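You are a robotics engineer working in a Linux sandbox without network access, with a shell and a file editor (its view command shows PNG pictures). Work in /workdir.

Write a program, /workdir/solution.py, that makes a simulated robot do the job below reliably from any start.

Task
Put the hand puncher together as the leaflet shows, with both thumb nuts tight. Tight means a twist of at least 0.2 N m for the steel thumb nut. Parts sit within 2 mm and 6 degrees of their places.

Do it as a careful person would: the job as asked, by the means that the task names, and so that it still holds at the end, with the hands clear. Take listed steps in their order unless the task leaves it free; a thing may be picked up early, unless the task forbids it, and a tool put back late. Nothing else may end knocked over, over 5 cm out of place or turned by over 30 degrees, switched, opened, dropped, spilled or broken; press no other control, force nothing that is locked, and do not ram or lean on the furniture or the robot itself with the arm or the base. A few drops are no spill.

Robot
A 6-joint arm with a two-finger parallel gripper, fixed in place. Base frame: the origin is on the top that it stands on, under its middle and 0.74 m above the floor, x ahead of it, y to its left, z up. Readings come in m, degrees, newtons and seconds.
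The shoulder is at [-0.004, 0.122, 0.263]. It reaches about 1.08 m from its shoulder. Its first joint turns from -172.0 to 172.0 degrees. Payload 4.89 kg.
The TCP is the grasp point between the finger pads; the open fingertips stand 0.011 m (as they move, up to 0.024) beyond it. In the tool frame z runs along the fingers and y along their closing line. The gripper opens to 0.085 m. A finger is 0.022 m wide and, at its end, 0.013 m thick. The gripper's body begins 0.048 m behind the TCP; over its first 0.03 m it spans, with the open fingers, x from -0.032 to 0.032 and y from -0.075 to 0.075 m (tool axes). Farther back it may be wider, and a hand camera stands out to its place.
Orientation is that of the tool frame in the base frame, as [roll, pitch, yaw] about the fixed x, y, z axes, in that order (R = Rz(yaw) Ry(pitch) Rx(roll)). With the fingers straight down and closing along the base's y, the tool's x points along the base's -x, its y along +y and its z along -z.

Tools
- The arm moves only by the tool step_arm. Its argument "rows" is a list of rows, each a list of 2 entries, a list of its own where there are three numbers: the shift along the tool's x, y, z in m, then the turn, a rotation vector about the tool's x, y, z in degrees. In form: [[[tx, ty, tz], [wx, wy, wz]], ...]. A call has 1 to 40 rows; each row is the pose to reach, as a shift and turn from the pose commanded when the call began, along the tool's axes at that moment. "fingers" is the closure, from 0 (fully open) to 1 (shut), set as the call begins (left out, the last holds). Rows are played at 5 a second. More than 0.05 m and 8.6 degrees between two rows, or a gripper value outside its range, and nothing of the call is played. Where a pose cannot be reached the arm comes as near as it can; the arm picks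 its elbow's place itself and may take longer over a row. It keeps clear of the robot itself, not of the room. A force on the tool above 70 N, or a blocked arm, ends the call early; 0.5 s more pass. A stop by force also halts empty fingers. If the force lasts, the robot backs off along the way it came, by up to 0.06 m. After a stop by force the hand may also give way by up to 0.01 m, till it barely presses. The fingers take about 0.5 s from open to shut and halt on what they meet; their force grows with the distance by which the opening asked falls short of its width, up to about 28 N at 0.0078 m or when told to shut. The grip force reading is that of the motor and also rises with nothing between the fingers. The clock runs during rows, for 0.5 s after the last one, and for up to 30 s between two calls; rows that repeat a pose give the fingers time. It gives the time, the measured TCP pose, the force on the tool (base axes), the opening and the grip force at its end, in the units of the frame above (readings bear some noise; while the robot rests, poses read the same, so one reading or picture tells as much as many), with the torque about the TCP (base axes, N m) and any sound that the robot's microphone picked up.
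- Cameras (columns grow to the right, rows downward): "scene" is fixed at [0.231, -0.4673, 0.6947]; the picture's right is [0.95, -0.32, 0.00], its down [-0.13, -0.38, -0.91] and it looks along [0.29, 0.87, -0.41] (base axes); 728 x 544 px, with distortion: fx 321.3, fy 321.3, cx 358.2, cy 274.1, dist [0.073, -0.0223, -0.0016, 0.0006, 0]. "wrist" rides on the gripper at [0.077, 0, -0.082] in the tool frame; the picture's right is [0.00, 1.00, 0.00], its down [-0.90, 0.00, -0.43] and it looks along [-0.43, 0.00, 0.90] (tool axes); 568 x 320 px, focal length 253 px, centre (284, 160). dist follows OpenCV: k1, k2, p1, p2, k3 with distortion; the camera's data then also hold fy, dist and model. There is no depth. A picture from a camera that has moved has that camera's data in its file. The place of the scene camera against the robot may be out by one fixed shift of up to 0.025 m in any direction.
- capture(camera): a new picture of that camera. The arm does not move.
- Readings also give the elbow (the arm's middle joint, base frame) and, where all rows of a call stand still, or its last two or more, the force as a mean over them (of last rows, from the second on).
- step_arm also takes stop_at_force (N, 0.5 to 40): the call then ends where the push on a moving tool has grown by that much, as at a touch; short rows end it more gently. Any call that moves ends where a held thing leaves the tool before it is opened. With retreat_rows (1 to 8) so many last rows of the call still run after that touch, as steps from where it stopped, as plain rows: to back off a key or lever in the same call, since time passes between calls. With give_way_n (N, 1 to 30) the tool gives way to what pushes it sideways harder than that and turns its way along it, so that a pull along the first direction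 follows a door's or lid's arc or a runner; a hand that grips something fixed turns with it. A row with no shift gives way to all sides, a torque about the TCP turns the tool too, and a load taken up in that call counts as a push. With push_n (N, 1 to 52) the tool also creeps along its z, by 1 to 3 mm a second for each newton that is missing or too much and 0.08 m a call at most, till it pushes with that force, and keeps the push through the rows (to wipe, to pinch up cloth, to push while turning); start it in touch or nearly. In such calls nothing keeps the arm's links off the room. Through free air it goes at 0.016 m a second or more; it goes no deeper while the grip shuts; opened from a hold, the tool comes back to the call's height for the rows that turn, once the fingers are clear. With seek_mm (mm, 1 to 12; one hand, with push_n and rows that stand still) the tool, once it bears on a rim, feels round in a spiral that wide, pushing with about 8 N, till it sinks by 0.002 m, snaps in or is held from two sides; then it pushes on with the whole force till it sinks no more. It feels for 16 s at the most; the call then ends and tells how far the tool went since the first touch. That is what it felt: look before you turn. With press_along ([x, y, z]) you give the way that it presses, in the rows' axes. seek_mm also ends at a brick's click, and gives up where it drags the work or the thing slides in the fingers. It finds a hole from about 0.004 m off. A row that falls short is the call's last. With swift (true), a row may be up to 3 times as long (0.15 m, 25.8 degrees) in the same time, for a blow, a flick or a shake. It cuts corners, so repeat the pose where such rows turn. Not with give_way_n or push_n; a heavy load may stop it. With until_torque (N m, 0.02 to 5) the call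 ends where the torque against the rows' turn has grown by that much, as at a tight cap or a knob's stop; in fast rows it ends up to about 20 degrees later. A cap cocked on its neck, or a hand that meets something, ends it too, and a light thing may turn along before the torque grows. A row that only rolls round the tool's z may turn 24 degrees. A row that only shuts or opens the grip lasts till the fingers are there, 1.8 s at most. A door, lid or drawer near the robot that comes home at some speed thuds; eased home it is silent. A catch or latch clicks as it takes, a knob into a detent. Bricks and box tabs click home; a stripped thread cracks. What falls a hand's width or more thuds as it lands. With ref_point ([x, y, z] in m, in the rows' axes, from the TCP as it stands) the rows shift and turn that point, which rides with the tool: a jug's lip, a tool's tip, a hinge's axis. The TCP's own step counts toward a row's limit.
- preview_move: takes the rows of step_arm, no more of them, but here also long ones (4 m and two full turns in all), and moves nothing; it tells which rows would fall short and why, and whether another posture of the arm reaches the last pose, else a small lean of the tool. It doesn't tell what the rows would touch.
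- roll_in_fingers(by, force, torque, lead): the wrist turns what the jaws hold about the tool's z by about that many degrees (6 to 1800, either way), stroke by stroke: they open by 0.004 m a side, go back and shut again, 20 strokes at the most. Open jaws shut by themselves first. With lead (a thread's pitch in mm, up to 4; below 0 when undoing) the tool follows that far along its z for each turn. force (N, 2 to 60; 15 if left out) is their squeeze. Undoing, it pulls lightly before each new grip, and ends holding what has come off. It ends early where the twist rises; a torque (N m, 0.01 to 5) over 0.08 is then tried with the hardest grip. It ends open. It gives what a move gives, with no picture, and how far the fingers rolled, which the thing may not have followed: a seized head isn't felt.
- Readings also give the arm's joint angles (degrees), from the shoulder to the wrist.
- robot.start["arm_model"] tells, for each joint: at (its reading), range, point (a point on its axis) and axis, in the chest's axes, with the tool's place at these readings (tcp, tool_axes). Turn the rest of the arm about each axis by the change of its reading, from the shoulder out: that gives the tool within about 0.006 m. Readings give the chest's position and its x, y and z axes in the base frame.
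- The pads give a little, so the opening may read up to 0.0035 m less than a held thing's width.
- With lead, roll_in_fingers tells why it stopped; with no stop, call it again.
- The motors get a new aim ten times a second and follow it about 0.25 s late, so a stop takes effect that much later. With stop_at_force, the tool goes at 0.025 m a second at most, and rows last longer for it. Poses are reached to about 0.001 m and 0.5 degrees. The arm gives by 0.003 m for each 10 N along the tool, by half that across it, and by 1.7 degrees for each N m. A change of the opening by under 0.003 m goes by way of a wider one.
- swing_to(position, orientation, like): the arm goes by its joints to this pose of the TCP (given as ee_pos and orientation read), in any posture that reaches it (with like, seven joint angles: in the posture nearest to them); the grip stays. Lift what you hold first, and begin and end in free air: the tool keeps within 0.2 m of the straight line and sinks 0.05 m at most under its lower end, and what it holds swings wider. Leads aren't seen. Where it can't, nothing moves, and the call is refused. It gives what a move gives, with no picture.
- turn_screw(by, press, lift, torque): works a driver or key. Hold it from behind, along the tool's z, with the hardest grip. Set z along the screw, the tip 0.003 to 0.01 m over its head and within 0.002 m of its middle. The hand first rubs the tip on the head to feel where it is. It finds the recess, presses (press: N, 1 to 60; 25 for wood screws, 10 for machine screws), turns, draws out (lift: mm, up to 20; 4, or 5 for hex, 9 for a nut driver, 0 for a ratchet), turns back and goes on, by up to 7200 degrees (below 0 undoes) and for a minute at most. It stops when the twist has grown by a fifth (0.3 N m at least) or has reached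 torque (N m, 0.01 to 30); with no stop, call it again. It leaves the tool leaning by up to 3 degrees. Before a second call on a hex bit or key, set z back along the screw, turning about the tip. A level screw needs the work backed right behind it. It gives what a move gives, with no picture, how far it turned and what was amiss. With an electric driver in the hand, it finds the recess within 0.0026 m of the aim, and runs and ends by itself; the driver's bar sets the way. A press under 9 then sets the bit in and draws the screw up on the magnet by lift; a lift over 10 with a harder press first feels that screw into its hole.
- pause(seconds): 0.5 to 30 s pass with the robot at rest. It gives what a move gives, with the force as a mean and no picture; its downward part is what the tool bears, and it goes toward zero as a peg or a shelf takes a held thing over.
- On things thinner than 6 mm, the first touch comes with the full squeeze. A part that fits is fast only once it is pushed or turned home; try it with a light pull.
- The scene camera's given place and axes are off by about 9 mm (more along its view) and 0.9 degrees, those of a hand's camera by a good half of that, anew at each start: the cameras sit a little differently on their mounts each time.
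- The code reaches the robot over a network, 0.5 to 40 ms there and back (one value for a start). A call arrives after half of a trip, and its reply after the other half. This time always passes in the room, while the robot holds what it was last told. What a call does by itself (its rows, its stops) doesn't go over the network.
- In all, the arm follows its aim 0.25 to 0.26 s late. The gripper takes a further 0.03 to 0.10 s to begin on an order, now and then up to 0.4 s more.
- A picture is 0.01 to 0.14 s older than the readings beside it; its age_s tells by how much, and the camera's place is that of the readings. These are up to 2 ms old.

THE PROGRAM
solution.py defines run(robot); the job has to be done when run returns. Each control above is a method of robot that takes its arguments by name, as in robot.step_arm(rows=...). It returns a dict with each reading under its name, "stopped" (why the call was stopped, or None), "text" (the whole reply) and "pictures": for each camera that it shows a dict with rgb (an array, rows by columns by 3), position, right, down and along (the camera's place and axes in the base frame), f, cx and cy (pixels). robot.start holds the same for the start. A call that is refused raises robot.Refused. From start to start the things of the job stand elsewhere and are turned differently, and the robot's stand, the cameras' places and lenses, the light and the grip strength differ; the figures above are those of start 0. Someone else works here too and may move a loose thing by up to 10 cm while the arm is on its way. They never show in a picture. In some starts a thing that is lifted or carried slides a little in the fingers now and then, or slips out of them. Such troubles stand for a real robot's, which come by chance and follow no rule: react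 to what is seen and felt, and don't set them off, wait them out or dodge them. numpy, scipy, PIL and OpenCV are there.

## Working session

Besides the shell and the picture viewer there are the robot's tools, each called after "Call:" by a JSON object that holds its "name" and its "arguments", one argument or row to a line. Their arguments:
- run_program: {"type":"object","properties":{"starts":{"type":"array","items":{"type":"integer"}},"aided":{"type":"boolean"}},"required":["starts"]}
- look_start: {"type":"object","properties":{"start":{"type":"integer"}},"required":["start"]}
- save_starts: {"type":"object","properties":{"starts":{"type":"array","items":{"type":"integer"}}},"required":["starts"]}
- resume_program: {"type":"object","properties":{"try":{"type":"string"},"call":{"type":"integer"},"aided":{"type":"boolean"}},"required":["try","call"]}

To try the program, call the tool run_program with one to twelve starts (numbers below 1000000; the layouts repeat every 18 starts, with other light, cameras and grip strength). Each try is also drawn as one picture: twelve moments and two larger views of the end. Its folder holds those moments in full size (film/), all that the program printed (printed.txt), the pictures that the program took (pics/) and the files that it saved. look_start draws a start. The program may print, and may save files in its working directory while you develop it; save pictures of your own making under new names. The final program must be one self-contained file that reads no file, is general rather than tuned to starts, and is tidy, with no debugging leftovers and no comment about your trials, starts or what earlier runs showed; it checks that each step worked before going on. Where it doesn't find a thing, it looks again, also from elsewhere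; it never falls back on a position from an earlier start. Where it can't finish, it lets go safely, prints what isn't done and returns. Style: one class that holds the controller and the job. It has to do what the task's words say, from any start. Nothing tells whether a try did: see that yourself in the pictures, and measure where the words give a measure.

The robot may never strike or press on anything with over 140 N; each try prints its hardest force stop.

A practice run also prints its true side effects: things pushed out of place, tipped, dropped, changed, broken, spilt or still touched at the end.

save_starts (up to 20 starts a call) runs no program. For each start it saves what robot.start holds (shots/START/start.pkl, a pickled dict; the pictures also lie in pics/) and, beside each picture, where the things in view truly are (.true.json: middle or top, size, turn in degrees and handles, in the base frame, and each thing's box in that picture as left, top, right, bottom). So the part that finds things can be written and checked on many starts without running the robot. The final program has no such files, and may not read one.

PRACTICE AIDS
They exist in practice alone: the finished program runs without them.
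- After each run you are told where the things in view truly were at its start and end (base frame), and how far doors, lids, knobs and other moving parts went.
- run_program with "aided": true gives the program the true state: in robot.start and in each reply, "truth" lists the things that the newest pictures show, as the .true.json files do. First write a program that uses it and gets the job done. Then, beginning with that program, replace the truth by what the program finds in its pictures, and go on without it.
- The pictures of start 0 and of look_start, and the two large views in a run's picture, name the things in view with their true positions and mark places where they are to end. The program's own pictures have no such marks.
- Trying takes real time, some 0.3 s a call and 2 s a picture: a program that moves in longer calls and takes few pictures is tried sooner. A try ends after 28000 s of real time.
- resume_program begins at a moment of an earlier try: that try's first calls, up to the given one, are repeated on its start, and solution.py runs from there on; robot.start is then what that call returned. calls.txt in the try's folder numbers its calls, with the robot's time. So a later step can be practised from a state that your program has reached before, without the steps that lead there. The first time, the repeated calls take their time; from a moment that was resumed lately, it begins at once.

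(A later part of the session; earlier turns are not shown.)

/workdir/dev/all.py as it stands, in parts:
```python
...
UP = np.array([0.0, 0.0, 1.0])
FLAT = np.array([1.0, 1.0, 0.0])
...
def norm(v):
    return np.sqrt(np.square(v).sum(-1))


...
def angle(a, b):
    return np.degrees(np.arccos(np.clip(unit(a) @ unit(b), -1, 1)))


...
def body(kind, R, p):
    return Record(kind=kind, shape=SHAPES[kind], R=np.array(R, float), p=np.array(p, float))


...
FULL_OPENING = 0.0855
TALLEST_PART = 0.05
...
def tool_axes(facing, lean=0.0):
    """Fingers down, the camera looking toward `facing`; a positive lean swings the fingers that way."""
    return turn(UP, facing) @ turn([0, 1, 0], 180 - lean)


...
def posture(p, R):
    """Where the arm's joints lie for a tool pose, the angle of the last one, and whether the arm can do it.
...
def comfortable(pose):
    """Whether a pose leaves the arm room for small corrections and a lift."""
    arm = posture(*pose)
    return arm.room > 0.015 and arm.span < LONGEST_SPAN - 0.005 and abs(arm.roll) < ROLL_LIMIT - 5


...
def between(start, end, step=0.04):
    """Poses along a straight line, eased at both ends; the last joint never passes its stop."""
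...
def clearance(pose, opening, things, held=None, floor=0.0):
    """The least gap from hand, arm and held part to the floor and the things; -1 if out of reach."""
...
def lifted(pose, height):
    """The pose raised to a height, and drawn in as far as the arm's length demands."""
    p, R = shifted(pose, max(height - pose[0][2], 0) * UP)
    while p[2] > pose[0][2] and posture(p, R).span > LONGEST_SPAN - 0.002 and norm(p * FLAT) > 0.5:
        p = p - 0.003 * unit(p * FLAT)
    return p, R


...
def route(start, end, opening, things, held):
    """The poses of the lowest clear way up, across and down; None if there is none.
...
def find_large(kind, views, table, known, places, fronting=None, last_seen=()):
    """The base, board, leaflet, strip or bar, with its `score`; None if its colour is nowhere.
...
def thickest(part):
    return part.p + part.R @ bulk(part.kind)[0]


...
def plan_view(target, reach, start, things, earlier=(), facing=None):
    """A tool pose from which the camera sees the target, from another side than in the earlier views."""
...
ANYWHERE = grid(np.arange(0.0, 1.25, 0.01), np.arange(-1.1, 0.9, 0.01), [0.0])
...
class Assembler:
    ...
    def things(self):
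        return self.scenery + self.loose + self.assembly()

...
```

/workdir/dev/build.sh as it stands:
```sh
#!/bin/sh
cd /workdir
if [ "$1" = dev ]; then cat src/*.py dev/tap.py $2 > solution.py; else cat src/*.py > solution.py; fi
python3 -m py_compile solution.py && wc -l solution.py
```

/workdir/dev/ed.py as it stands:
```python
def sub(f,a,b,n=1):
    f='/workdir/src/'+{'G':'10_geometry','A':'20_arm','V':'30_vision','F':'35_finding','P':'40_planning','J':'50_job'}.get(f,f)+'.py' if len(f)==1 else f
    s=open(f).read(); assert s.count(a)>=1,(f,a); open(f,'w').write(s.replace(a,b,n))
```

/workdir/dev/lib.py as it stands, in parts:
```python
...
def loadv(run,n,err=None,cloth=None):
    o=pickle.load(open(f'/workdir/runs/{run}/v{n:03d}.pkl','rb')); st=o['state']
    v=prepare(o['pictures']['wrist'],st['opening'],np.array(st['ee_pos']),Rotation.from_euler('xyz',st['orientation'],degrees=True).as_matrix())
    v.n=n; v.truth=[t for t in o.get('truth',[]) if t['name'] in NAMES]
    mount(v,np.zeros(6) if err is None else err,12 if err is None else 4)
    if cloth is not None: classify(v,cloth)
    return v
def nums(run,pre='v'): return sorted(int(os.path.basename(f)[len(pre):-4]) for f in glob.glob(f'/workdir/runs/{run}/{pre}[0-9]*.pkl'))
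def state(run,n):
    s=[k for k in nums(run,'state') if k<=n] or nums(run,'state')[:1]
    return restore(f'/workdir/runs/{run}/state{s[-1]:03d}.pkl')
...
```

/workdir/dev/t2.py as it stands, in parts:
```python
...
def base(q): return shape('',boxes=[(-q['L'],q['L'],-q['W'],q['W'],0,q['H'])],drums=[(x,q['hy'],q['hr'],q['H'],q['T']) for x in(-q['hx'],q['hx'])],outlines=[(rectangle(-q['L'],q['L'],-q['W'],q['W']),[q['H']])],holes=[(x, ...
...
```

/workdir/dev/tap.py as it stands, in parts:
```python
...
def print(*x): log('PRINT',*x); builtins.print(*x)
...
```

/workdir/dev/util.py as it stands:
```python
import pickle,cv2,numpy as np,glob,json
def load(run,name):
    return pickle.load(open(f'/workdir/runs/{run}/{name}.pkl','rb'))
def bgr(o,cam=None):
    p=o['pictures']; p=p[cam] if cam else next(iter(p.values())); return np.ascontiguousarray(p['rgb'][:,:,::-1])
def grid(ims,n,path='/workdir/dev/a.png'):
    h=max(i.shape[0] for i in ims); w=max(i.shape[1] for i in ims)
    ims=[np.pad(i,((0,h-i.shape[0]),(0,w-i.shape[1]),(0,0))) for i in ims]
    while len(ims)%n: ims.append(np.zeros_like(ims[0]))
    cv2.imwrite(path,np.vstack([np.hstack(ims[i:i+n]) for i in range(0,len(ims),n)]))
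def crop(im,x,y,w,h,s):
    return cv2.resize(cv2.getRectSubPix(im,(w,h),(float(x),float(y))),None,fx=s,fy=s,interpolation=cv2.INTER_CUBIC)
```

```bash
cd /workdir/dev && cat > /tmp/e.py <<'E'
from ed import sub
sub('J','''            places = ANYWHERE[norm(ANYWHERE - part.p * FLAT) < 0.03]
            found = find_large(part.kind, views, self.table, others, places, last_seen=[part])''',
'''            found = find_large(part.kind, views, self.table, others, ANYWHERE[norm(ANYWHERE - part.p * FLAT) < 0.03])''')
E
PYTHONPATH=. python3 /tmp/e.py; cd ..; for s in 98 99; do cut -c1-170 runs/027_start$s/log.txt | grep -B5 -A1 "no clear way\|did not close"; done; grep -l "no clear way" runs/02*/log.txt;  cut -c1-170 runs/028_start106/log.txt | grep -B4 -A6 "open 61.5"
```

```text
#120 257s see_held [ 0.33  0.09 -1.19] [ 0.02 -1.04 -0.01] model: die t0/0 d[-0.3 0.1 -0.5] open 21.6 cpu0
#120 257s pick support 0.59 open 21.6 cpu0
#120 257s     route [160, 160, 60] 29
#120 257s     route [160, 160, 60] 29
#125 275s set_down at [ 594.66 -144.84    0.05] tilt 0 low 0.8 cpu0
#126 276s PRINT Setback: there is no clear way for the arm.
#135 288s overview base t0/0 d[-0.2 0.7 -0.1] y0.1, board 0.76 t0/0 d[-0.3 0.4 -0.5] y0.1, leaflet 0.82 t0/0 d[1.9 -2.2 -0.5] y0.0 cpu1
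#294 574s locate_base support 0.95 base t0/0 d[-0.0 -0.4 -0.1] y0.5 cpu0
#294 574s seated ok | support 0.86 colour 0.78 !!die t1/180 d[-0.3 0.0 -0.6] off [-0.4  -0.28 -0.46] cpu0
#322 608s survey board 0.89 t0/0 d[-0.5 0.3 -0.5] y0.0, leaflet 0.79 t0/0 d[0.0 -4.5 -0.5] y0.1, bar 0.79 t25/25 d[-0.1 -0.3 0.4] y-0.1, pin 0.81 t0/0 d[-0.3 -0.3 0.3], p
#328 646s inspect bar 0.68 t25/25 d[2.2 -0.3 -2.8] y0.9 r0.70 cpu2
#328 646s choose_grasp direct False lean 11 slant 26 open 72 cost 2.56 cpu8
#335 666s PRINT Setback: the fingers did not close on the bar.
#344 681s overview base t0/0 d[-0.1 -0.3 -0.1] y0.4, board 0.83 t0/0 d[-0.5 0.2 -0.5] y0.1, leaflet 0.85 t0/0 d[-0.3 -3.7 -0.5] y-0.0 cpu2
--
#420 817s see_held [ 0.52 -0.13  0.75] [-0.01  0.09  0.04] model: bar t0/0 d[0.6 -0.9 0.6] y0.5 open 57.9 cpu0
#420 817s locate_base support 0.97 base t0/0 d[0.4 -0.6 -0.1] y0.2 cpu0
#423 827s lower_into True [ 0.35 -0.29  0.79] cpu0
#430 836s locate_base support 0.94 base t0/0 d[0.4 0.2 -0.1] y0.3 cpu0
#430 836s seated ok | support 0.87 colour 0.98 bar t0/0 d[-0.0 -0.6 0.4] y0.3 off [ 0.02 -0.76  0.38] cpu0
#430 836s PRINT Setback: there is no clear way for the arm.
#439 849s overview base t0/0 d[0.2 -0.1 -0.1] y0.2, board 0.84 t0/0 d[-0.6 0.3 -0.5] y0.1, leaflet 0.84 t0/0 d[-0.3 -3.6 -0.5] y0.0 cpu2
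runs/020_start75/log.txt
runs/026_start89/log.txt
runs/027_start98/log.txt
runs/027_start99/log.txt
#111 244s locate_base support 0.95 base t0/0 d[0.2 -0.2 -0.1] y-0.3 cpu0
#111 244s seated ok | support 0.95 colour 0.82 strip t0/0 d[-0.0 0.4 0.1] y-0.2 off [-1.15  0.16  0.58] cpu0
#118 260s inspect bar 0.84 t1/0 d[-0.7 1.1 0.8] y0.0 r1.08 cpu1
#118 260s choose_grasp direct False lean 33 slant 33 open 86 cost 6.45 cpu2
#126 278s see_held [-0.15 -0.05 -1.89] [-0.01  0.8  -0.15] model: bar t0/0 d[-3.1 1.6 0.7] y-4.3 open 61.5 cpu0
#126 278s pick support 0.29 open 61.5 cpu0
#126 278s     route 14 51 88 90 82 76 72 70 72 75 79 85 92 80 43 30
#131 295s set_down at [ 705.17 -325.99    4.3 ] tilt 0 low 3.6 cpu0
#138 306s inspect bar 0.84 t0/0 d[0.4 0.4 0.0] y-0.2 r0.77 cpu1
#138 306s choose_grasp direct True lean 0 slant 0 open 72 cost 0.19 cpu0
#146 321s see_held [ 0.24 -0.03 -1.28] [ 0.06 -0.12  0.  ] model: bar t0/0 d[0.1 0.6 0.2] y-0.3 open 58.0 cpu0
#146 321s pick support 0.72 open 58.0 cpu0
```

```bash
cd /workdir/dev && cat > t53.py <<'E'
from lib import *
for run,n,kind in (('027_start99',430,'nut'),('027_start98',126,'die')):
    a=state(run,n); N=[k for k in nums(run) if k<=n]; v=loadv(run,N[-1],a.mount_error,a.cloth)
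    pose=(v.tool_p,v.tool_R)
    parts=sorted((p for p in a.loose if p.kind==kind),key=lambda p:norm(p.p-a.base.p))
    if kind=='die':
        parts=[body('die',np.eye(3),[.5947,-.1448,0])]; pose=(np.array([.5947,-.1448,.07]),pose[1])
    part=parts[0]
    pl=plan_view(thickest(part),0.15,pose,a.things())
    print(run,N[-1],pose[0],posture(*pose).roll,posture(*pose).room,posture(*pose).span,'->',pl.pose[0],posture(*pl.pose).roll,posture(*pl.pose).room,posture(*pl.pose).span,angle(pl.pose[1][:,2],-UP))
    r=route(pose,pl.pose,FULL_OPENING,a.things(),None); print(r and len(r))
    for h in (0,.1,.16,.23,.34,.42):
        A,B=lifted(pose,h),lifted(pl.pose,h)
        print(h,np.array([clearance(q,FULL_OPENING,a.things(),None,TALLEST_PART) for q in [A]+between(A,B,.015)])[::3])
E
python3 t53.py; grep -B3 -A1 "no clear way" ../runs/020_start75/log.txt ../runs/026_start89/log.txt | cut -c1-200
```

```text
027_start99 430 [ 0.521 -0.257  0.08 ] -0.21251552864659787 0.3737672856134774 0.5492136478089837 -> [ 0.419 -0.386  0.077] 13.00209101395876 0.18643422756379155 0.3571647472838418 15.000000000000018
None
0 [0.016 0.012 0.012 0.013 0.013]
0.1 [0.032 0.03  0.031 0.034 0.004]
0.16 [0.092 0.09  0.089 0.084 0.064]
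0.23 [0.162 0.16  0.144 0.11  0.082]
0.34 [0.229 0.204 0.163 0.126 0.103]
0.42 [0.229 0.207 0.184 0.168 0.164]
027_start98 120 [ 0.595 -0.145  0.07 ] -50.17515424301791 0.18481051551761976 0.35481372257981686 -> [ 0.617 -0.139  0.106] -42.58883965872179 0.2881922401023803 0.4660266626218775 0.0
18
0 [0.006 0.022 0.031]
0.1 [0.036 0.007 0.033]
0.16 [0.055 0.054 0.054]
0.23 [0.066 0.078 0.088]
0.34 [0.107 0.112 0.118]
0.42 [0.161 0.162 0.164]
../runs/020_start75/log.txt-#459 1097s see_held [-0.59 -0.02  0.31] [-0.   -2.72 -0.  ] model: nut t90/90 d[0.3 0.4 0.7] open 26.7 cpu0
../runs/020_start75/log.txt-#459 1097s pick support 0.58 open 26.7 nut t90/90 d[0.3 0.4 0.7] arm [-0.5  -0.74 -0.67] cpu0
../runs/020_start75/log.txt-#459 1097s     route None 33
../runs/020_start75/log.txt:#459 1097s PRINT Setback: there is no clear way for the arm.
../runs/020_start75/log.txt-#459 1097s     route None 33
../runs/020_start75/log.txt:#459 1097s PRINT Setback: there is no clear way for the arm.
../runs/020_start75/log.txt-#469 1112s PRINT Setback: the leaflet is nowhere to be seen.
--
../runs/026_start89/log.txt-#44 108s see_held [ 2.82 -0.51 -4.86] [ 0.02  5.1  -0.01] model: !!strip t3/4 d[-4.1 -5.4 -0.0] y-1.7 open 41.0 cpu0
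../runs/026_start89/log.txt-#44 108s pick support 0.53 open 41.0 cpu0
../runs/026_start89/log.txt-#44 108s     route None 38
../runs/026_start89/log.txt:#44 108s PRINT Setback: there is no clear way for the arm.
../runs/026_start89/log.txt-#44 108s     route [90, 90, 58] 38
```

```bash
cd /workdir && cut -c1-220 runs/020_start75/log.txt | grep -A14 -B8 "#459 1097s pick"; cut -c1-220 runs/026_start89/log.txt | sed -n 1,22p
```

```text
#400 976s locate_base support 0.91 base t0/0 d[0.8 0.3 -0.1] y0.3 cpu0
#400 976s seated None | support 0.29 colour 0.89 !!nut t0/0 d[-146.9 -49.1 -1.5] off [ 0.33  0.01 -0.82] cpu0
#404 980s locate_base support 0.93 base t0/0 d[1.3 0.1 -0.1] y0.6 cpu0
#404 980s seated ok | support 0.74 colour 0.97 nut t0/0 d[0.7 -0.0 -0.3] off [-0.54 -0.08  0.39] cpu0
#447 1036s survey board 0.87 t0/0 d[0.2 0.8 -0.5] y-0.1, leaflet 0.79 t0/0 d[0.9 -1.8 -0.5] y-0.5, spring 0.90 t0/0 d[0.3 0.8 -0.0], spring 0.88 t0/0 d[0.1 0.9 0.0], pin 0.73 t0/0 d[0.1 -0.5 0.3], pin 0.67 t0/0 d[0.4 0.6
#451 1076s inspect nut 0.64 t91/90 d[-0.1 -0.3 -0.8] r0.62 cpu3
#451 1076s choose_grasp direct False lean 8 slant 99 open 41 cost 3.60 cpu5
#459 1097s see_held [-0.59 -0.02  0.31] [-0.   -2.72 -0.  ] model: nut t90/90 d[0.3 0.4 0.7] open 26.7 cpu0
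#459 1097s pick support 0.58 open 26.7 nut t90/90 d[0.3 0.4 0.7] arm [-0.5  -0.74 -0.67] cpu0
#459 1097s     route None 33
#459 1097s PRINT Setback: there is no clear way for the arm.
#459 1097s     route None 33
#459 1097s PRINT Setback: there is no clear way for the arm.
#469 1112s PRINT Setback: the leaflet is nowhere to be seen.
#476 1123s PRINT Setback: the leaflet is nowhere to be seen.
#483 1134s PRINT Setback: the leaflet is nowhere to be seen.
#490 1145s PRINT Setback: the leaflet is nowhere to be seen.
#492 1150s PRINT Not done: fit a nut, fit a spring, fit a spring, fit a pin, fit a pin, tighten a nut, tighten a nut.
#8 12s overview base t0/0 d[1.7 2.2 -0.1] y0.3, board 0.60 t0/0 d[0.9 -2.9 -0.5] y0.6, leaflet 0.81 t0 at [ 868.09 -267.72  132.5 ] cpu1
#16 30s calibrate_camera [ 5.07 -1.51  8.33] [ 0.19 -0.21 -0.2 ] base t0/0 d[0.2 0.2 -0.1] y0.2 cpu0
#30 47s survey board 0.81 t0/0 d[-0.2 -0.2 -0.5] y-0.1, leaflet 0.88 t0/0 d[2.5 -2.4 -0.5] y0.5, strip 0.84 t3/4 d[0.6 -0.7 0.3] y-0.4, bar 0.89 t0/0 d[-0.2 -0.4 0.0] y0.0, spring 0.88 t0/0 d[-0.1 -0.1 0.0], spring 0.81 
#36 87s inspect strip 0.89 t4/4 d[0.4 -1.1 -0.3] y-0.5 r1.09 cpu1
#44 108s see_held [ 2.82 -0.51 -4.86] [ 0.02  5.1  -0.01] model: !!strip t3/4 d[-4.1 -5.4 -0.0] y-1.7 open 41.0 cpu0
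#44 108s pick support 0.53 open 41.0 cpu0
#44 108s     route None 38
#44 108s PRINT Setback: there is no clear way for the arm.
#44 108s     route [90, 90, 58] 38
#48 124s set_down at [720.03 -89.87   1.4 ] tilt 0 low 1.1 cpu0
#58 140s overview base t0/0 d[0.1 0.1 -0.1] y0.5, board 0.83 t0/0 d[-0.6 -0.2 -0.5] y0.0, leaflet 0.87 t0/0 d[2.0 -2.7 -0.5] y0.6 cpu1
#62 147s locate_base support 0.94 base t0/0 d[0.3 0.2 -0.1] y0.1 cpu0
#62 147s seated None | support 0.44 colour 0.00 !!die t0/0 d[-125.4 214.9 8.8] off [-0.23  0.04 -2.13] cpu0
#66 152s locate_base support 0.92 base t0/0 d[0.1 0.3 -0.1] y0.3 cpu0
#66 152s seated None | support 0.44 colour 0.00 !!die t1/0 d[-82.2 162.6 9.5] off [-0.83 -0.42 -1.45] cpu0
#94 186s survey board 0.83 t0/0 d[-0.4 -0.1 -0.5] y-0.0, leaflet 0.90 t0/0 d[2.0 -2.6 -0.5] y0.6, strip 0.85 t0/0 d[0.3 -0.3 -0.5] y0.3, die 0.82 t0/0 d[-0.7 -0.8 -0.5], die 0.78 t0/0 d[0.6 -1.2 -0.5] cpu12
#98 204s inspect die 0.81 t0/0 d[-0.0 0.0 -0.5] r0.62 cpu1
#98 204s choose_grasp direct True lean 0 slant 0 open 36 cost 0.02 cpu0
#106 216s see_held [ 0.4   0.03 -0.79] [-0.01  2.4   0.  ] model: die t0/0 d[0.4 0.3 -0.5] open 21.9 cpu0
#106 216s pick support 0.72 open 21.9 cpu0
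#106 216s     route [100, 102, 102] 32
#109 223s see_held [-0.47  0.02 -0.1 ] [ 0.   -0.93  0.  ] model: die t0/1 d[-0.1 0.5 -0.5] open 21.9 cpu0
```

```bash
cd /workdir/dev && cat > /tmp/e.py <<'E'
from ed import sub
sub('P','''        if comfortable(option.pose) and clearance(option.pose, FULL_OPENING, things, floor=TALLEST_PART) > 0.014:
''','''        above = (lifted(option.pose, option.pose[0][2] + rise) for rise in (0, 0.025, 0.05, 0.1))
        if comfortable(option.pose) and all(clearance(pose, FULL_OPENING, things, floor=TALLEST_PART) > 0.014 for pose in above):
''')
sub('J','''            except Setback as setback:
                print(f"Setback: {setback}.")
                left =''','''            except (Setback, ValueError) as setback:  # the latter comes of pictures that show too little to work with
                print(f"Setback: {setback}.")
                left =''')
E
PYTHONPATH=. python3 /tmp/e.py && python3 t53.py | cut -c1-200 | grep -v "^0"; cat > t54.py <<'E'
from lib import *
import time
a=state('028_start111',117); v=loadv('028_start111',117,a.mount_error,a.cloth); pose=(np.array([.8,0,.15]),tool_axes(0))
for r in (1.0,1.1,1.18,1.25):
  for e in ([],[v]):
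    t=time.time(); pl=plan_view(np.array([r,0.05,.009]),0.15,pose,a.things(),e); print(r,pl and (pl.pose[0],round(pl.cost,2),norm(pl.eye-[r,.05,.009]).round(3)),round(time.time()-t,2))
E
python3 t54.py; cp ../src/40_planning.py /tmp/new40.py; cp src_028/40_planning.py ../src/; python3 t54.py; cp /tmp/new40.py ../src/40_planning.py
```

```text
8
18
1.0 (array([1.017, 0.05 , 0.077]), np.float64(0.42), np.float64(0.15)) 0.07
1.0 (array([1.017, 0.05 , 0.077]), np.float64(0.42), np.float64(0.15)) 0.08
1.1 (array([1.071, 0.05 , 0.105]), np.float64(1.53), np.float64(0.187)) 0.11
1.1 (array([1.071, 0.05 , 0.105]), np.float64(1.53), np.float64(0.187)) 0.1
1.18 (array([ 1.085, -0.005,  0.108]), np.float64(2.59), np.float64(0.24)) 0.13
1.18 (array([ 1.085, -0.005,  0.108]), np.float64(2.96), np.float64(0.24)) 0.14
1.25 None 0.12
1.25 None 0.13
1.0 (array([1.017, 0.05 , 0.077]), np.float64(0.42), np.float64(0.15)) 0.07
1.0 (array([1.017, 0.05 , 0.077]), np.float64(0.42), np.float64(0.15)) 0.08
1.1 (array([1.071, 0.05 , 0.105]), np.float64(1.53), np.float64(0.187)) 0.11
1.1 (array([1.071, 0.05 , 0.105]), np.float64(1.53), np.float64(0.187)) 0.1
1.18 (array([ 1.085, -0.005,  0.108]), np.float64(2.59), np.float64(0.24)) 0.12
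1.18 (array([ 1.085, -0.005,  0.108]), np.float64(2.96), np.float64(0.24)) 0.14
1.25 None 0.12
1.25 None 0.13
```

```bash
cd /workdir && dev/build.sh dev
```

```text
1794 solution.py
```

Call:
{"name": "run_program", "arguments": {
  "starts": [116,117,118,119,120,121,122,123,124,125,126,127],
  "aided": true
}}

```text
start 116: the program ran to its end; ended at 1017 s after 349 calls; force stops 0; side effects: none; picture: runs/029_start116/film.png
truly, at the start (base frame, m): hand punch base middle [0.559, 0.039, 0.027], turned -179.0 degrees; stop strip middle [0.93, 0.017, 0.016], turned 180.0 degrees; guide bar middle [0.93, -0.061, 0.016], turned 180.0 degrees; punch die middle [0.815, -0.129, 0.009], turned -104.0 degrees; rubber spring middle [0.663, -0.073, 0.01], turned -152.0 degrees; punch pin middle [0.704, -0.145, 0.024], turned 72.0 degrees; punch die middle [1.063, -0.02, 0.009], turned 4.0 degrees; rubber spring middle [0.675, 0.122, 0.01], turned -78.0 degrees; punch pin middle [0.939, 0.105, 0.033], turned 131.0 degrees; steel thumb nut middle [0.535, -0.055, 0.008], turned -6.0 degrees; steel thumb nut middle [0.716, -0.092, 0.008], turned -46.0 degrees; plate cleaner cap middle [0.55, -0.47, 0.231], turned -165.0 degrees; plate cleaner flip lid middle [0.558, -0.499, 0.254], turned to 125.0 degrees (shut 0.0, open 140.0); plate cleaner bottle middle [0.55, -0.47, 0.119], turned -165.0 degrees; large printing plate middle [0.276, -0.356, 0.0], turned -180.0 degrees
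truly, at the end (base frame, m): hand punch base middle [0.557, 0.042, 0.027], turned 179.0 degrees; stop strip middle [0.557, 0.029, 0.024], turned 179.0 degrees; guide bar middle [0.557, 0.039, 0.038], turned 178.0 degrees; rubber spring middle [0.524, 0.058, 0.052], turned -136.0 degrees; punch pin middle [0.591, 0.056, 0.056], turned 91.0 degrees; rubber spring middle [0.591, 0.056, 0.052], turned -76.0 degrees; punch pin middle [0.524, 0.058, 0.056], turned 130.0 degrees; steel thumb nut middle [0.634, 0.018, 0.052], turned -12.0 degrees; steel thumb nut middle [0.478, 0.021, 0.052], turned -71.0 degrees
truly, parts that move: plate cleaner flip lid turns from 0 (shut) to 140 (open) degrees: 125 at the start, 125 to 125 on the way, 125 at the end
The hand puncher is assembled and both nuts are tight.

start 117: the program ran to its end; ended at 1187 s after 444 calls; force stops 0; side effects: none; picture: runs/029_start117/film.png
truly, at the start (base frame, m): hand punch base middle [0.526, -0.163, 0.027], turned 106.0 degrees; stop strip middle [0.811, -0.504, 0.016], turned 135.0 degrees; guide bar middle [0.729, -0.594, 0.014], turned -42.0 degrees; punch die middle [0.879, -0.626, 0.009], turned -162.0 degrees; rubber spring middle [0.589, -0.326, 0.01], turned -49.0 degrees; punch pin middle [0.585, -0.499, 0.024], turned 5.0 degrees; punch die middle [0.938, -0.563, 0.011], turned -139.0 degrees; rubber spring middle [0.643, -0.38, 0.01], turned 112.0 degrees; punch pin middle [0.487, -0.299, 0.024], turned -31.0 degrees; steel thumb nut middle [0.745, -0.284, 0.008], turned -43.0 degrees; steel thumb nut middle [0.416, -0.369, 0.008], turned 9.0 degrees; plate cleaner cap middle [0.198, -0.58, 0.231], turned 150.0 degrees; plate cleaner flip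 lid middle [0.183, -0.606, 0.254], turned to 125.0 degrees (shut 0.0, open 140.0); plate cleaner bottle middle [0.198, -0.58, 0.119], turned 150.0 degrees; large printing plate middle [0.084, -0.305, 0.0], turned 135.0 degrees
truly, at the end (base frame, m): hand punch base middle [0.525, -0.163, 0.027], turned 106.0 degrees; stop strip middle [0.513, -0.167, 0.025], turned 106.0 degrees; guide bar middle [0.521, -0.163, 0.038], turned 106.0 degrees; rubber spring middle [0.548, -0.191, 0.052], turned -44.0 degrees; punch pin middle [0.529, -0.125, 0.056], turned 33.0 degrees; rubber spring middle [0.529, -0.125, 0.052], turned 121.0 degrees; punch pin middle [0.548, -0.191, 0.056], turned -25.0 degrees; steel thumb nut middle [0.483, -0.093, 0.052], turned -62.0 degrees; steel thumb nut middle [0.525, -0.244, 0.052], turned 13.0 degrees
truly, parts that move: plate cleaner flip lid turns from 0 (shut) to 140 (open) degrees: 125 at the start, 125 to 125 on the way, 125 at the end
Setback: the nut is not between the fingers.
The hand puncher is assembled and both nuts are tight.

start 118: the program ran to its end; ended at 1268 s after 419 calls; force stops 0; side effects: none; picture: runs/029_start118/film.png
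truly, at the start (base frame, m): hand punch base middle [0.317, -0.317, 0.027], turned 157.0 degrees; stop strip middle [0.674, -0.615, 0.016], turned 136.0 degrees; guide bar middle [0.589, -0.719, 0.013], turned -55.0 degrees; punch die middle [0.66, -0.538, 0.018], turned -36.0 degrees; rubber spring middle [0.741, -0.608, 0.019], turned -41.0 degrees; punch pin middle [0.47, -0.651, 0.024], turned -24.0 degrees; punch die middle [0.646, -0.474, 0.018], turned -159.0 degrees; rubber spring middle [0.691, -0.696, 0.019], turned 102.0 degrees; punch pin middle [0.726, -0.544, 0.033], turned -178.0 degrees; steel thumb nut middle [0.763, -0.764, 0.008], turned -103.0 degrees; steel thumb nut middle [0.413, -0.442, 0.008], turned -99.0 degrees; punch parts board middle [0.64, -0.593, 0.021], turned 136.0 degrees
truly, at the end (base frame, m): hand punch base middle [0.317, -0.314, 0.027], turned 156.0 degrees; stop strip middle [0.312, -0.325, 0.025], turned 156.0 degrees; guide bar middle [0.316, -0.317, 0.038], turned 157.0 degrees; rubber spring middle [0.354, -0.314, 0.052], turned -64.0 degrees; punch pin middle [0.354, -0.314, 0.056], turned -27.0 degrees; rubber spring middle [0.291, -0.287, 0.052], turned -158.0 degrees; punch pin middle [0.291, -0.287, 0.056], turned 159.0 degrees; steel thumb nut middle [0.237, -0.303, 0.052], turned -91.0 degrees; steel thumb nut middle [0.38, -0.366, 0.052], turned -154.0 degrees; large printing plate middle [-0.057, -0.447, 0.0], turned 135.0 degrees; plate cleaner bottle middle [0.057, -0.721, 0.119], turned 150.0 degrees
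truly, parts that move: plate cleaner flip lid turns from 0 (shut) to 140 (open) degrees: 125 at the start, 125 to 125 on the way, 125 at the end
Setback: the nut is not between the fingers.
The hand could not withdraw: the arm fell short of its aim.
The hand puncher is assembled and both nuts are tight.

start 119: the program ran to its end; ended at 1258 s after 463 calls; force stops 0; side effects: none; picture: runs/029_start119/film.png
truly, at the start (base frame, m): hand punch base middle [0.425, -0.266, 0.027], turned 121.0 degrees; stop strip middle [0.753, -0.563, 0.016], turned -51.0 degrees; guide bar middle [0.685, -0.63, 0.016], turned 135.0 degrees; punch die middle [0.699, -0.442, 0.018], turned -55.0 degrees; rubber spring middle [0.566, -0.612, 0.01], turned -134.0 degrees; punch pin middle [0.625, -0.676, 0.024], turned -115.0 degrees; punch die middle [0.518, -0.524, 0.012], turned -135.0 degrees; rubber spring middle [0.575, -0.43, 0.01], turned -11.0 degrees; punch pin middle [0.465, -0.458, 0.024], turned -105.0 degrees; steel thumb nut middle [0.835, -0.688, 0.008], turned 153.0 degrees; steel thumb nut middle [0.902, -0.601, 0.008], turned -96.0 degrees
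truly, at the end (base frame, m): hand punch base middle [0.424, -0.266, 0.027], turned 121.0 degrees; stop strip middle [0.413, -0.272, 0.024], turned 120.0 degrees; guide bar middle [0.42, -0.267, 0.038], turned 121.0 degrees; rubber spring middle [0.418, -0.229, 0.052], turned -135.0 degrees; punch pin middle [0.418, -0.229, 0.056], turned -114.0 degrees; rubber spring middle [0.453, -0.286, 0.052], turned -15.0 degrees; punch pin middle [0.453, -0.287, 0.056], turned -104.0 degrees; steel thumb nut middle [0.444, -0.344, 0.052], turned 107.0 degrees; steel thumb nut middle [0.365, -0.21, 0.052], turned -156.0 degrees
Setback: the nut is no longer in the fingers.
The hand puncher is assembled and both nuts are tight.

start 120: the program ran to its end; ended at 1208 s after 415 calls; force stops 0; side effects: none; picture: runs/029_start120/film.png
truly, at the start (base frame, m): hand punch base middle [0.492, -0.282, 0.027], turned -92.0 degrees; stop strip middle [0.741, -0.575, 0.016], turned 135.0 degrees; guide bar middle [0.685, -0.63, 0.016], turned 135.0 degrees; punch die middle [0.813, -0.719, 0.009], turned -87.0 degrees; rubber spring middle [0.653, -0.327, 0.01], turned -23.0 degrees; punch pin middle [0.611, -0.397, 0.024], turned 120.0 degrees; punch die middle [0.899, -0.598, 0.009], turned -25.0 degrees; rubber spring middle [0.495, -0.509, 0.01], turned 25.0 degrees; punch pin middle [0.55, -0.455, 0.024], turned -43.0 degrees; steel thumb nut middle [0.388, -0.424, 0.008], turned -33.0 degrees; steel thumb nut middle [0.509, -0.613, 0.008], turned 119.0 degrees; leaflet middle [0.436, -0.766, 0.133], turned 141.0 degrees
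truly, at the end (base frame, m): hand punch base middle [0.49, -0.283, 0.027], turned -92.0 degrees; stop strip middle [0.503, -0.284, 0.024], turned -92.0 degrees; guide bar middle [0.493, -0.284, 0.038], turned -92.0 degrees; rubber spring middle [0.477, -0.249, 0.052], turned -38.0 degrees; punch pin middle [0.477, -0.249, 0.056], turned 128.0 degrees; punch pin middle [0.475, -0.316, 0.056], turned -35.0 degrees; steel thumb nut middle [0.515, -0.206, 0.052], turned -32.0 degrees; steel thumb nut middle [0.51, -0.362, 0.052], turned 100.0 degrees
The hand puncher is assembled and both nuts are tight.

start 121: the program ran to its end; ended at 1136 s after 414 calls; force stops 0; side effects: none; picture: runs/029_start121/film.png
truly, at the start (base frame, m): hand punch base middle [0.478, 0.027, 0.027], turned 42.0 degrees; stop strip middle [0.931, 0.037, 0.016], turned 178.0 degrees; guide bar middle [0.951, -0.036, 0.016], turned 1.0 degrees; punch die middle [0.847, -0.147, 0.009], turned 61.0 degrees; rubber spring middle [0.638, -0.143, 0.01], turned -33.0 degrees; punch pin middle [0.974, 0.109, 0.033], turned -98.0 degrees; punch die middle [1.103, 0.116, 0.009], turned 126.0 degrees; rubber spring middle [0.705, -0.092, 0.01], turned -36.0 degrees; punch pin middle [0.761, 0.119, 0.033], turned -27.0 degrees; steel thumb nut middle [0.676, -0.003, 0.008], turned 9.0 degrees; steel thumb nut middle [0.648, 0.11, 0.008], turned -179.0 degrees
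truly, at the end (base frame, m): hand punch base middle [0.476, 0.028, 0.027], turned 43.0 degrees; stop strip middle [0.468, 0.037, 0.024], turned 42.0 degrees; guide bar middle [0.474, 0.031, 0.038], turned 42.0 degrees; punch die middle [0.461, -0.006, 0.02], turned 64.0 degrees; rubber spring middle [0.462, -0.006, 0.052], turned -33.0 degrees; punch pin middle [0.511, 0.04, 0.056], turned -114.0 degrees; punch die middle [0.512, 0.04, 0.02], turned 129.0 degrees; rubber spring middle [0.511, 0.04, 0.052], turned -32.0 degrees; punch pin middle [0.462, -0.006, 0.056], turned -45.0 degrees; steel thumb nut middle [0.519, 0.097, 0.052], turned -10.0 degrees; steel thumb nut middle [0.404, -0.009, 0.052], turned 111.0 degrees
truly, parts that move: plate cleaner flip lid turns from 0 (shut) to 140 (open) degrees: 125 at the start, 125 to 125 on the way, 125 at the end
Setback: the strip is not between the fingers.
The hand puncher is assembled and both nuts are tight.

start 122: the program ran to its end; ended at 1281 s after 469 calls; force stops 0; side effects: none; picture: runs/029_start122/film.png
truly, at the start (base frame, m): hand punch base middle [0.545, 0.132, 0.027], turned -155.0 degrees; stop strip middle [1.061, 0.194, 0.014], turned 166.0 degrees; guide bar middle [0.93, 0.039, 0.016], turned 180.0 degrees; punch die middle [0.717, 0.19, 0.011], turned -92.0 degrees; rubber spring middle [1.078, 0.03, 0.01], turned -34.0 degrees; punch pin middle [0.842, -0.029, 0.024], turned 173.0 degrees; punch die middle [0.763, -0.017, 0.009], turned -5.0 degrees; rubber spring middle [0.597, 0.014, 0.01], turned -158.0 degrees; punch pin middle [0.639, 0.015, 0.024], turned -92.0 degrees; steel thumb nut middle [0.891, 0.225, 0.009], turned -97.0 degrees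; steel thumb nut middle [0.813, 0.173, 0.017], turned -55.0 degrees; plate cleaner cap middle [0.55, -0.37, 0.231], turned -165.0 degrees; plate cleaner flip lid middle [0.558, -0.399, 0.254], turned to 125.0 degrees (shut 0.0, open 140.0); plate cleaner bottle middle [0.55, -0.37, 0.119], turned -165.0 degrees; large printing plate middle [0.276, -0.256, 0.0], turned -180.0 degrees
truly, at the end (base frame, m): hand punch base middle [0.545, 0.133, 0.027], turned -156.0 degrees; guide bar middle [0.546, 0.131, 0.038], turned -156.0 degrees; punch die middle [0.569, 0.161, 0.02], turned -40.0 degrees; rubber spring middle [0.508, 0.133, 0.052], turned -8.0 degrees; punch pin middle [0.508, 0.133, 0.056], turned 178.0 degrees; punch die middle [0.507, 0.133, 0.02], turned 0.0 degrees; rubber spring middle [0.57, 0.161, 0.052], turned -133.0 degrees; punch pin middle [0.57, 0.161, 0.056], turned -66.0 degrees; steel thumb nut middle [0.483, 0.081, 0.052], turned -54.0 degrees; steel thumb nut middle [0.625, 0.146, 0.052], turned -78.0 degrees
truly, parts that move: plate cleaner flip lid turns from 0 (shut) to 140 (open) degrees: 125 at the start, 125 to 125 on the way, 125 at the end
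Setback: the strip is no longer in the fingers.
The hand puncher is assembled and both nuts are tight.

start 123: the program ran to its end; ended at 1054 s after 368 calls; force stops 0; side effects: none; picture: runs/029_start123/film.png
truly, at the start (base frame, m): hand punch base middle [0.616, 0.027, 0.027], turned -93.0 degrees; stop strip middle [1.091, 0.145, 0.012], turned -150.0 degrees; guide bar middle [0.93, -0.011, 0.016], turned 180.0 degrees; punch die middle [0.974, -0.095, 0.009], turned -154.0 degrees; rubber spring middle [0.703, 0.162, 0.01], turned -71.0 degrees; punch pin middle [0.926, 0.123, 0.033], turned 86.0 degrees; punch die middle [0.823, 0.046, 0.018], turned -1.0 degrees; rubber spring middle [0.7, 0.081, 0.01], turned -136.0 degrees; punch pin middle [0.525, 0.036, 0.024], turned 109.0 degrees; steel thumb nut middle [0.787, 0.18, 0.008], turned 20.0 degrees; steel thumb nut middle [0.701, 0.022, 0.008], turned -178.0 degrees; plate cleaner cap middle [0.55, -0.42, 0.231], turned -165.0 degrees; plate cleaner flip lid middle [0.558, -0.449, 0.254], turned to 125.0 degrees (shut 0.0, open 140.0); plate cleaner bottle middle [0.55, -0.42, 0.119], turned -165.0 degrees
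truly, at the end (base frame, m): hand punch base middle [0.613, 0.028, 0.027], turned -93.0 degrees; stop strip middle [0.626, 0.027, 0.024], turned -93.0 degrees; guide bar middle [0.617, 0.028, 0.038], turned -93.0 degrees; rubber spring middle [0.597, -0.005, 0.052], turned -84.0 degrees; punch pin middle [0.597, -0.005, 0.056], turned 73.0 degrees; rubber spring middle [0.6, 0.063, 0.052], turned -129.0 degrees; punch pin middle [0.6, 0.063, 0.056], turned 116.0 degrees; steel thumb nut middle [0.631, -0.051, 0.052], turned -12.0 degrees; steel thumb nut middle [0.639, 0.104, 0.052], turned 171.0 degrees
truly, parts that move: plate cleaner flip lid turns from 0 (shut) to 140 (open) degrees: 125 at the start, 125 to 125 on the way, 125 at the end
The hand puncher is assembled and both nuts are tight.

start 124: the program ran to its end; ended at 1039 s after 355 calls; force stops 0; side effects: none; picture: runs/029_start124/film.png
truly, at the start (base frame, m): hand punch base middle [0.597, -0.198, 0.027], turned 24.0 degrees; stop strip middle [0.907, -0.499, 0.016], turned 136.0 degrees; guide bar middle [0.88, -0.625, 0.016], turned 165.0 degrees; punch die middle [0.8, -0.369, 0.018], turned 123.0 degrees; rubber spring middle [0.722, -0.242, 0.01], turned 177.0 degrees; punch pin middle [0.742, -0.446, 0.035], turned 136.0 degrees; punch die middle [0.782, -0.469, 0.018], turned -129.0 degrees; rubber spring middle [0.728, -0.551, 0.01], turned -48.0 degrees; punch pin middle [0.615, -0.465, 0.024], turned 42.0 degrees; steel thumb nut middle [0.853, -0.32, 0.017], turned -95.0 degrees; steel thumb nut middle [0.68, -0.407, 0.008], turned -179.0 degrees; plate cleaner flip lid middle [0.254, -0.606, 0.254], turned to 125.0 degrees (shut 0.0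, open 140.0); plate cleaner cap middle [0.269, -0.58, 0.231], turned 150.0 degrees; plate cleaner bottle middle [0.269, -0.58, 0.119], turned 150.0 degrees; large printing plate middle [0.155, -0.305, 0.0], turned 135.0 degrees
truly, at the end (base frame, m): hand punch base middle [0.595, -0.197, 0.027], turned 26.0 degrees; stop strip middle [0.59, -0.185, 0.025], turned 26.0 degrees; guide bar middle [0.594, -0.194, 0.038], turned 25.0 degrees; rubber spring middle [0.572, -0.225, 0.052], turned 161.0 degrees; punch pin middle [0.632, -0.196, 0.056], turned 138.0 degrees; rubber spring middle [0.632, -0.196, 0.052], turned -21.0 degrees; punch pin middle [0.571, -0.225, 0.056], turned 48.0 degrees; steel thumb nut middle [0.656, -0.143, 0.052], turned -113.0 degrees; steel thumb nut middle [0.515, -0.211, 0.052], turned 163.0 degrees
truly, parts that move: plate cleaner flip lid turns from 0 (shut) to 140 (open) degrees: 125 at the start, 125 to 125 on the way, 125 at the end
The hand puncher is assembled and both nuts are tight.

start 125: the program ran to its end; ended at 1038 s after 356 calls; force stops 0; side effects: none; picture: runs/029_start125/film.png
truly, at the start (base frame, m): hand punch base middle [0.501, 0.112, 0.027], turned 130.0 degrees; stop strip middle [1.075, 0.166, 0.013], turned 42.0 degrees; guide bar middle [0.93, 0.039, 0.016], turned 180.0 degrees; punch die middle [0.9, -0.034, 0.009], turned 97.0 degrees; rubber spring middle [0.799, 0.168, 0.019], turned -75.0 degrees; punch pin middle [0.958, -0.054, 0.024], turned 45.0 degrees; punch die middle [0.616, -0.067, 0.009], turned -123.0 degrees; rubber spring middle [0.819, 0.227, 0.01], turned 2.0 degrees; punch pin middle [0.742, 0.14, 0.033], turned -25.0 degrees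; steel thumb nut middle [0.668, 0.0, 0.008], turned 132.0 degrees; steel thumb nut middle [0.665, 0.198, 0.008], turned -26.0 degrees
truly, at the end (base frame, m): hand punch base middle [0.499, 0.111, 0.027], turned 131.0 degrees; stop strip middle [0.489, 0.103, 0.024], turned 131.0 degrees; guide bar middle [0.496, 0.109, 0.038], turned 131.0 degrees; rubber spring middle [0.532, 0.095, 0.052], turned -84.0 degrees; punch pin middle [0.488, 0.147, 0.056], turned 56.0 degrees; rubber spring middle [0.488, 0.148, 0.052], turned -6.0 degrees; punch pin middle [0.532, 0.095, 0.056], turned -40.0 degrees; steel thumb nut middle [0.431, 0.156, 0.052], turned 96.0 degrees; steel thumb nut middle [0.533, 0.038, 0.052], turned -56.0 degrees
truly, parts that move: plate cleaner flip lid turns from 0 (shut) to 140 (open) degrees: 125 at the start, 125 to 125 on the way, 125 at the end
The hand puncher is assembled and both nuts are tight.

start 126: the program ran to its end; ended at 1350 s after 520 calls; force stops 0; side effects: none; picture: runs/029_start126/film.png
truly, at the start (base frame, m): hand punch base middle [0.455, 0.092, 0.027], turned 171.0 degrees; stop strip middle [0.936, 0.107, 0.016], turned 177.0 degrees; guide bar middle [0.974, -0.001, 0.016], turned 162.0 degrees; punch die middle [0.801, -0.056, 0.009], turned -116.0 degrees; rubber spring middle [0.584, 0.0, 0.01], turned -10.0 degrees; punch pin middle [0.955, 0.212, 0.024], turned -128.0 degrees; punch die middle [1.091, 0.12, 0.009], turned -179.0 degrees; rubber spring middle [0.669, 0.119, 0.01], turned -77.0 degrees; punch pin middle [0.833, 0.209, 0.016], turned 176.0 degrees; steel thumb nut middle [0.692, -0.003, 0.008], turned 81.0 degrees; steel thumb nut middle [0.616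, 0.134, 0.008], turned 78.0 degrees; plate cleaner cap middle [0.55, -0.37, 0.231], turned -165.0 degrees; plate cleaner flip lid middle [0.558, -0.399, 0.254], turned to 125.0 degrees (shut 0.0, open 140.0); plate cleaner bottle middle [0.55, -0.37, 0.119], turned -165.0 degrees; large printing plate middle [0.276, -0.256, 0.0], turned -180.0 degrees
truly, at the end (base frame, m): hand punch base middle [0.453, 0.092, 0.027], turned 170.0 degrees; stop strip middle [0.452, 0.079, 0.024], turned 170.0 degrees; guide bar middle [0.452, 0.089, 0.038], turned 170.0 degrees; rubber spring middle [0.488, 0.1, 0.052], turned 5.0 degrees; punch pin middle [0.422, 0.113, 0.056], turned -98.0 degrees; punch die middle [0.423, 0.112, 0.02], turned 173.0 degrees; rubber spring middle [0.421, 0.113, 0.052], turned -85.0 degrees; punch pin middle [0.489, 0.101, 0.056], turned -167.0 degrees; steel thumb nut middle [0.373, 0.084, 0.052], turned 67.0 degrees; steel thumb nut middle [0.526, 0.056, 0.052], turned 26.0 degrees; plate cleaner cap middle [0.55, -0.37, 0.231], turned -165.0 degrees
truly, parts that move: plate cleaner flip lid turns from 0 (shut) to 140 (open) degrees: 125 at the start, 125 to 125 on the way, 125 at the end
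Setback: the die is no longer in the fingers.
Setback: the strip is no longer in the fingers.
The hand puncher is assembled and both nuts are tight.

start 127: the program ran to its end; ended at 1050 s after 348 calls; force stops 0; side effects: none; picture: runs/029_start127/film.png
truly, at the start (base frame, m): hand punch base middle [0.49, 0.054, 0.027], turned 173.0 degrees; stop strip middle [0.997, 0.084, 0.015], turned -38.0 degrees; guide bar middle [0.934, -0.113, 0.014], turned 153.0 degrees; punch die middle [0.791, -0.079, 0.018], turned 62.0 degrees; rubber spring middle [0.779, -0.13, 0.01], turned 40.0 degrees; punch pin middle [0.527, -0.077, 0.024], turned 56.0 degrees; punch die middle [0.869, 0.126, 0.009], turned -144.0 degrees; rubber spring middle [0.612, -0.14, 0.01], turned 113.0 degrees; punch pin middle [0.65, -0.041, 0.014], turned -93.0 degrees; steel thumb nut middle [0.666, -0.105, 0.008], turned 69.0 degrees; steel thumb nut middle [0.793, 0.069, 0.017], turned -83.0 degrees; punch parts board middle [0.84, 0.01, 0.021], turned 180.0 degrees
truly, at the end (base frame, m): hand punch base middle [0.49, 0.054, 0.027], turned 172.0 degrees; stop strip middle [0.489, 0.042, 0.024], turned 173.0 degrees; guide bar middle [0.49, 0.052, 0.038], turned 172.0 degrees; rubber spring middle [0.458, 0.074, 0.052], turned 52.0 degrees; punch pin middle [0.526, 0.065, 0.056], turned 68.0 degrees; rubber spring middle [0.526, 0.065, 0.052], turned 127.0 degrees; punch pin middle [0.459, 0.074, 0.056], turned -133.0 degrees; steel thumb nut middle [0.564, 0.022, 0.052], turned -38.0 degrees; steel thumb nut middle [0.41, 0.043, 0.052], turned -116.0 degrees
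truly, parts that move: plate cleaner flip lid turns from 0 (shut) to 140 (open) degrees: 125 at the start, 125 to 125 on the way, 125 at the end
The hand puncher is assembled and both nuts are tight.
```

```bash
cd /workdir && python3 dev/sum.py 029
```

```text
116 #28 survey !!die 0.70 t40/0 d[0.1 0.3 -0.6]
117 #31 survey !!die 0.75 t41/90 d[-4.5 2.7 4.0]
117 #35 inspect !!die 0.71 t84/90 d[-0.8 -0.6 -1.1]
117 #70 inspect !!die 0.66 t0/90 d[-3.2 -2.2 -2.5]
117 #89 202s seated ok | support 0.87 colour 0.70 !!die t1/180 d[0.3 -0.5 -0.8] off [-0.3   0.13 -0.66] cpu0
117 #199 425s PRINT Setback: the nut is not between the fingers.
118 #30 survey !!bar 0.77 t0/8 d[-0.6 -2.4 -6.0]
118 #30 survey die 0.59 t0/0 d[-0.0 -0.4 -0.5]
118 #149 321s PRINT Setback: the nut is not between the fingers.
118 #416 1265s     SOUND ['out of reach, approached as far as the arm can: row 8 (row 8: the arm would meet the robot']
118 #419 1268s     SOUND ['out of reach, approached as far as the arm can: row 3 (row 3: the arm would meet the robot']
118 #419 1268s PRINT The hand could not withdraw: the arm fell short of its aim.
119 #30 survey !!nut 0.63 t83/0 d[-0.8 2.6 4.9]
119 #192 422s PRINT Setback: the nut is no longer in the fingers.
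119 #242 survey !!nut 0.73 t15/0 d[2.5 0.4 -0.8]
119 #242 survey !!spring 0.62 t92/0 d[-3.1 -1.0 -0.2]
119 #271 712s seated ok | support 0.63 colour 0.93 nut t2/0 d[-0.9 1.0 1.9] off [-0.5  -0.01  1.48] cpu0
119 #333 994s seated ok | support 0.65 colour 0.96 nut t1/0 d[-0.8 -0.8 0.6] off [-0.39 -0.15  0.24] cpu0
120 #29 survey nut 0.71 t0/0 d[-1.8 -2.2 -0.7]
120 #29 survey !!die 0.68 t53/0 d[-5.9 8.0 8.9]
120 #163 346s locate_base support 0.86 !!base t0/0 d[0.3 6.4 -0.1] y-0.0 cpu0
120 #172 406s lower_into False [ 4.62  6.78 21.77] cpu0
120 #176 412s locate_base support 0.94 !!base t0/0 d[0.4 6.4 -0.1] y-0.1 cpu0
120 #185 472s lower_into False [ 6.24 -3.31 20.37] cpu0
120 #261 753s locate_base support 0.86 base t0/0 d[0.4 -2.1 -0.1] y-0.8 cpu0
121 #112 243s PRINT Setback: the strip is not between the fingers.
122 #29 survey !!nut 0.73 t0/19 d[1.3 2.9 -1.6]
122 #29 survey !!die 0.68 t80/90 d[1.2 0.5 -0.8]
122 #111 235s PRINT Setback: the strip is no longer in the fingers.
122 #156 survey !!nut 0.75 t0/19 d[0.5 2.8 -1.6]
123 #185 inspect !!nut 0.77 t18/0 d[1.1 1.2 -0.1]
124 #31 survey !!nut 0.71 t22/0 d[1.9 -0.4 0.7]
124 #126 283s pick support 0.15 open 59.9 cpu0
126 #30 survey !!pin 0.66 t0/0 d[-5.4 -4.4 9.3]
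126 #87 192s PRINT Setback: the die is no longer in the fingers.
126 #153 inspect !!die 0.80 t0/180 d[0.3 0.2 -0.5]
126 #170 inspect !!die 0.81 t0/180 d[0.3 0.6 -0.5]
126 #193 401s seated ok | support 0.88 colour 0.72 !!die t1/180 d[-0.1 -0.0 -0.3] off [ 0.1  -0.01 -0.23] cpu0
126 #208 429s PRINT Setback: the strip is no longer in the fingers.
126 #225 457s seated ok | support 0.86 colour 0.78 !!die t1/180 d[-0.0 -0.1 -0.4] off [-0.33 -0.52 -0.35] cpu0
127 #28 survey !!spring 0.69 t91/0 d[1.3 -1.4 -0.6]
```

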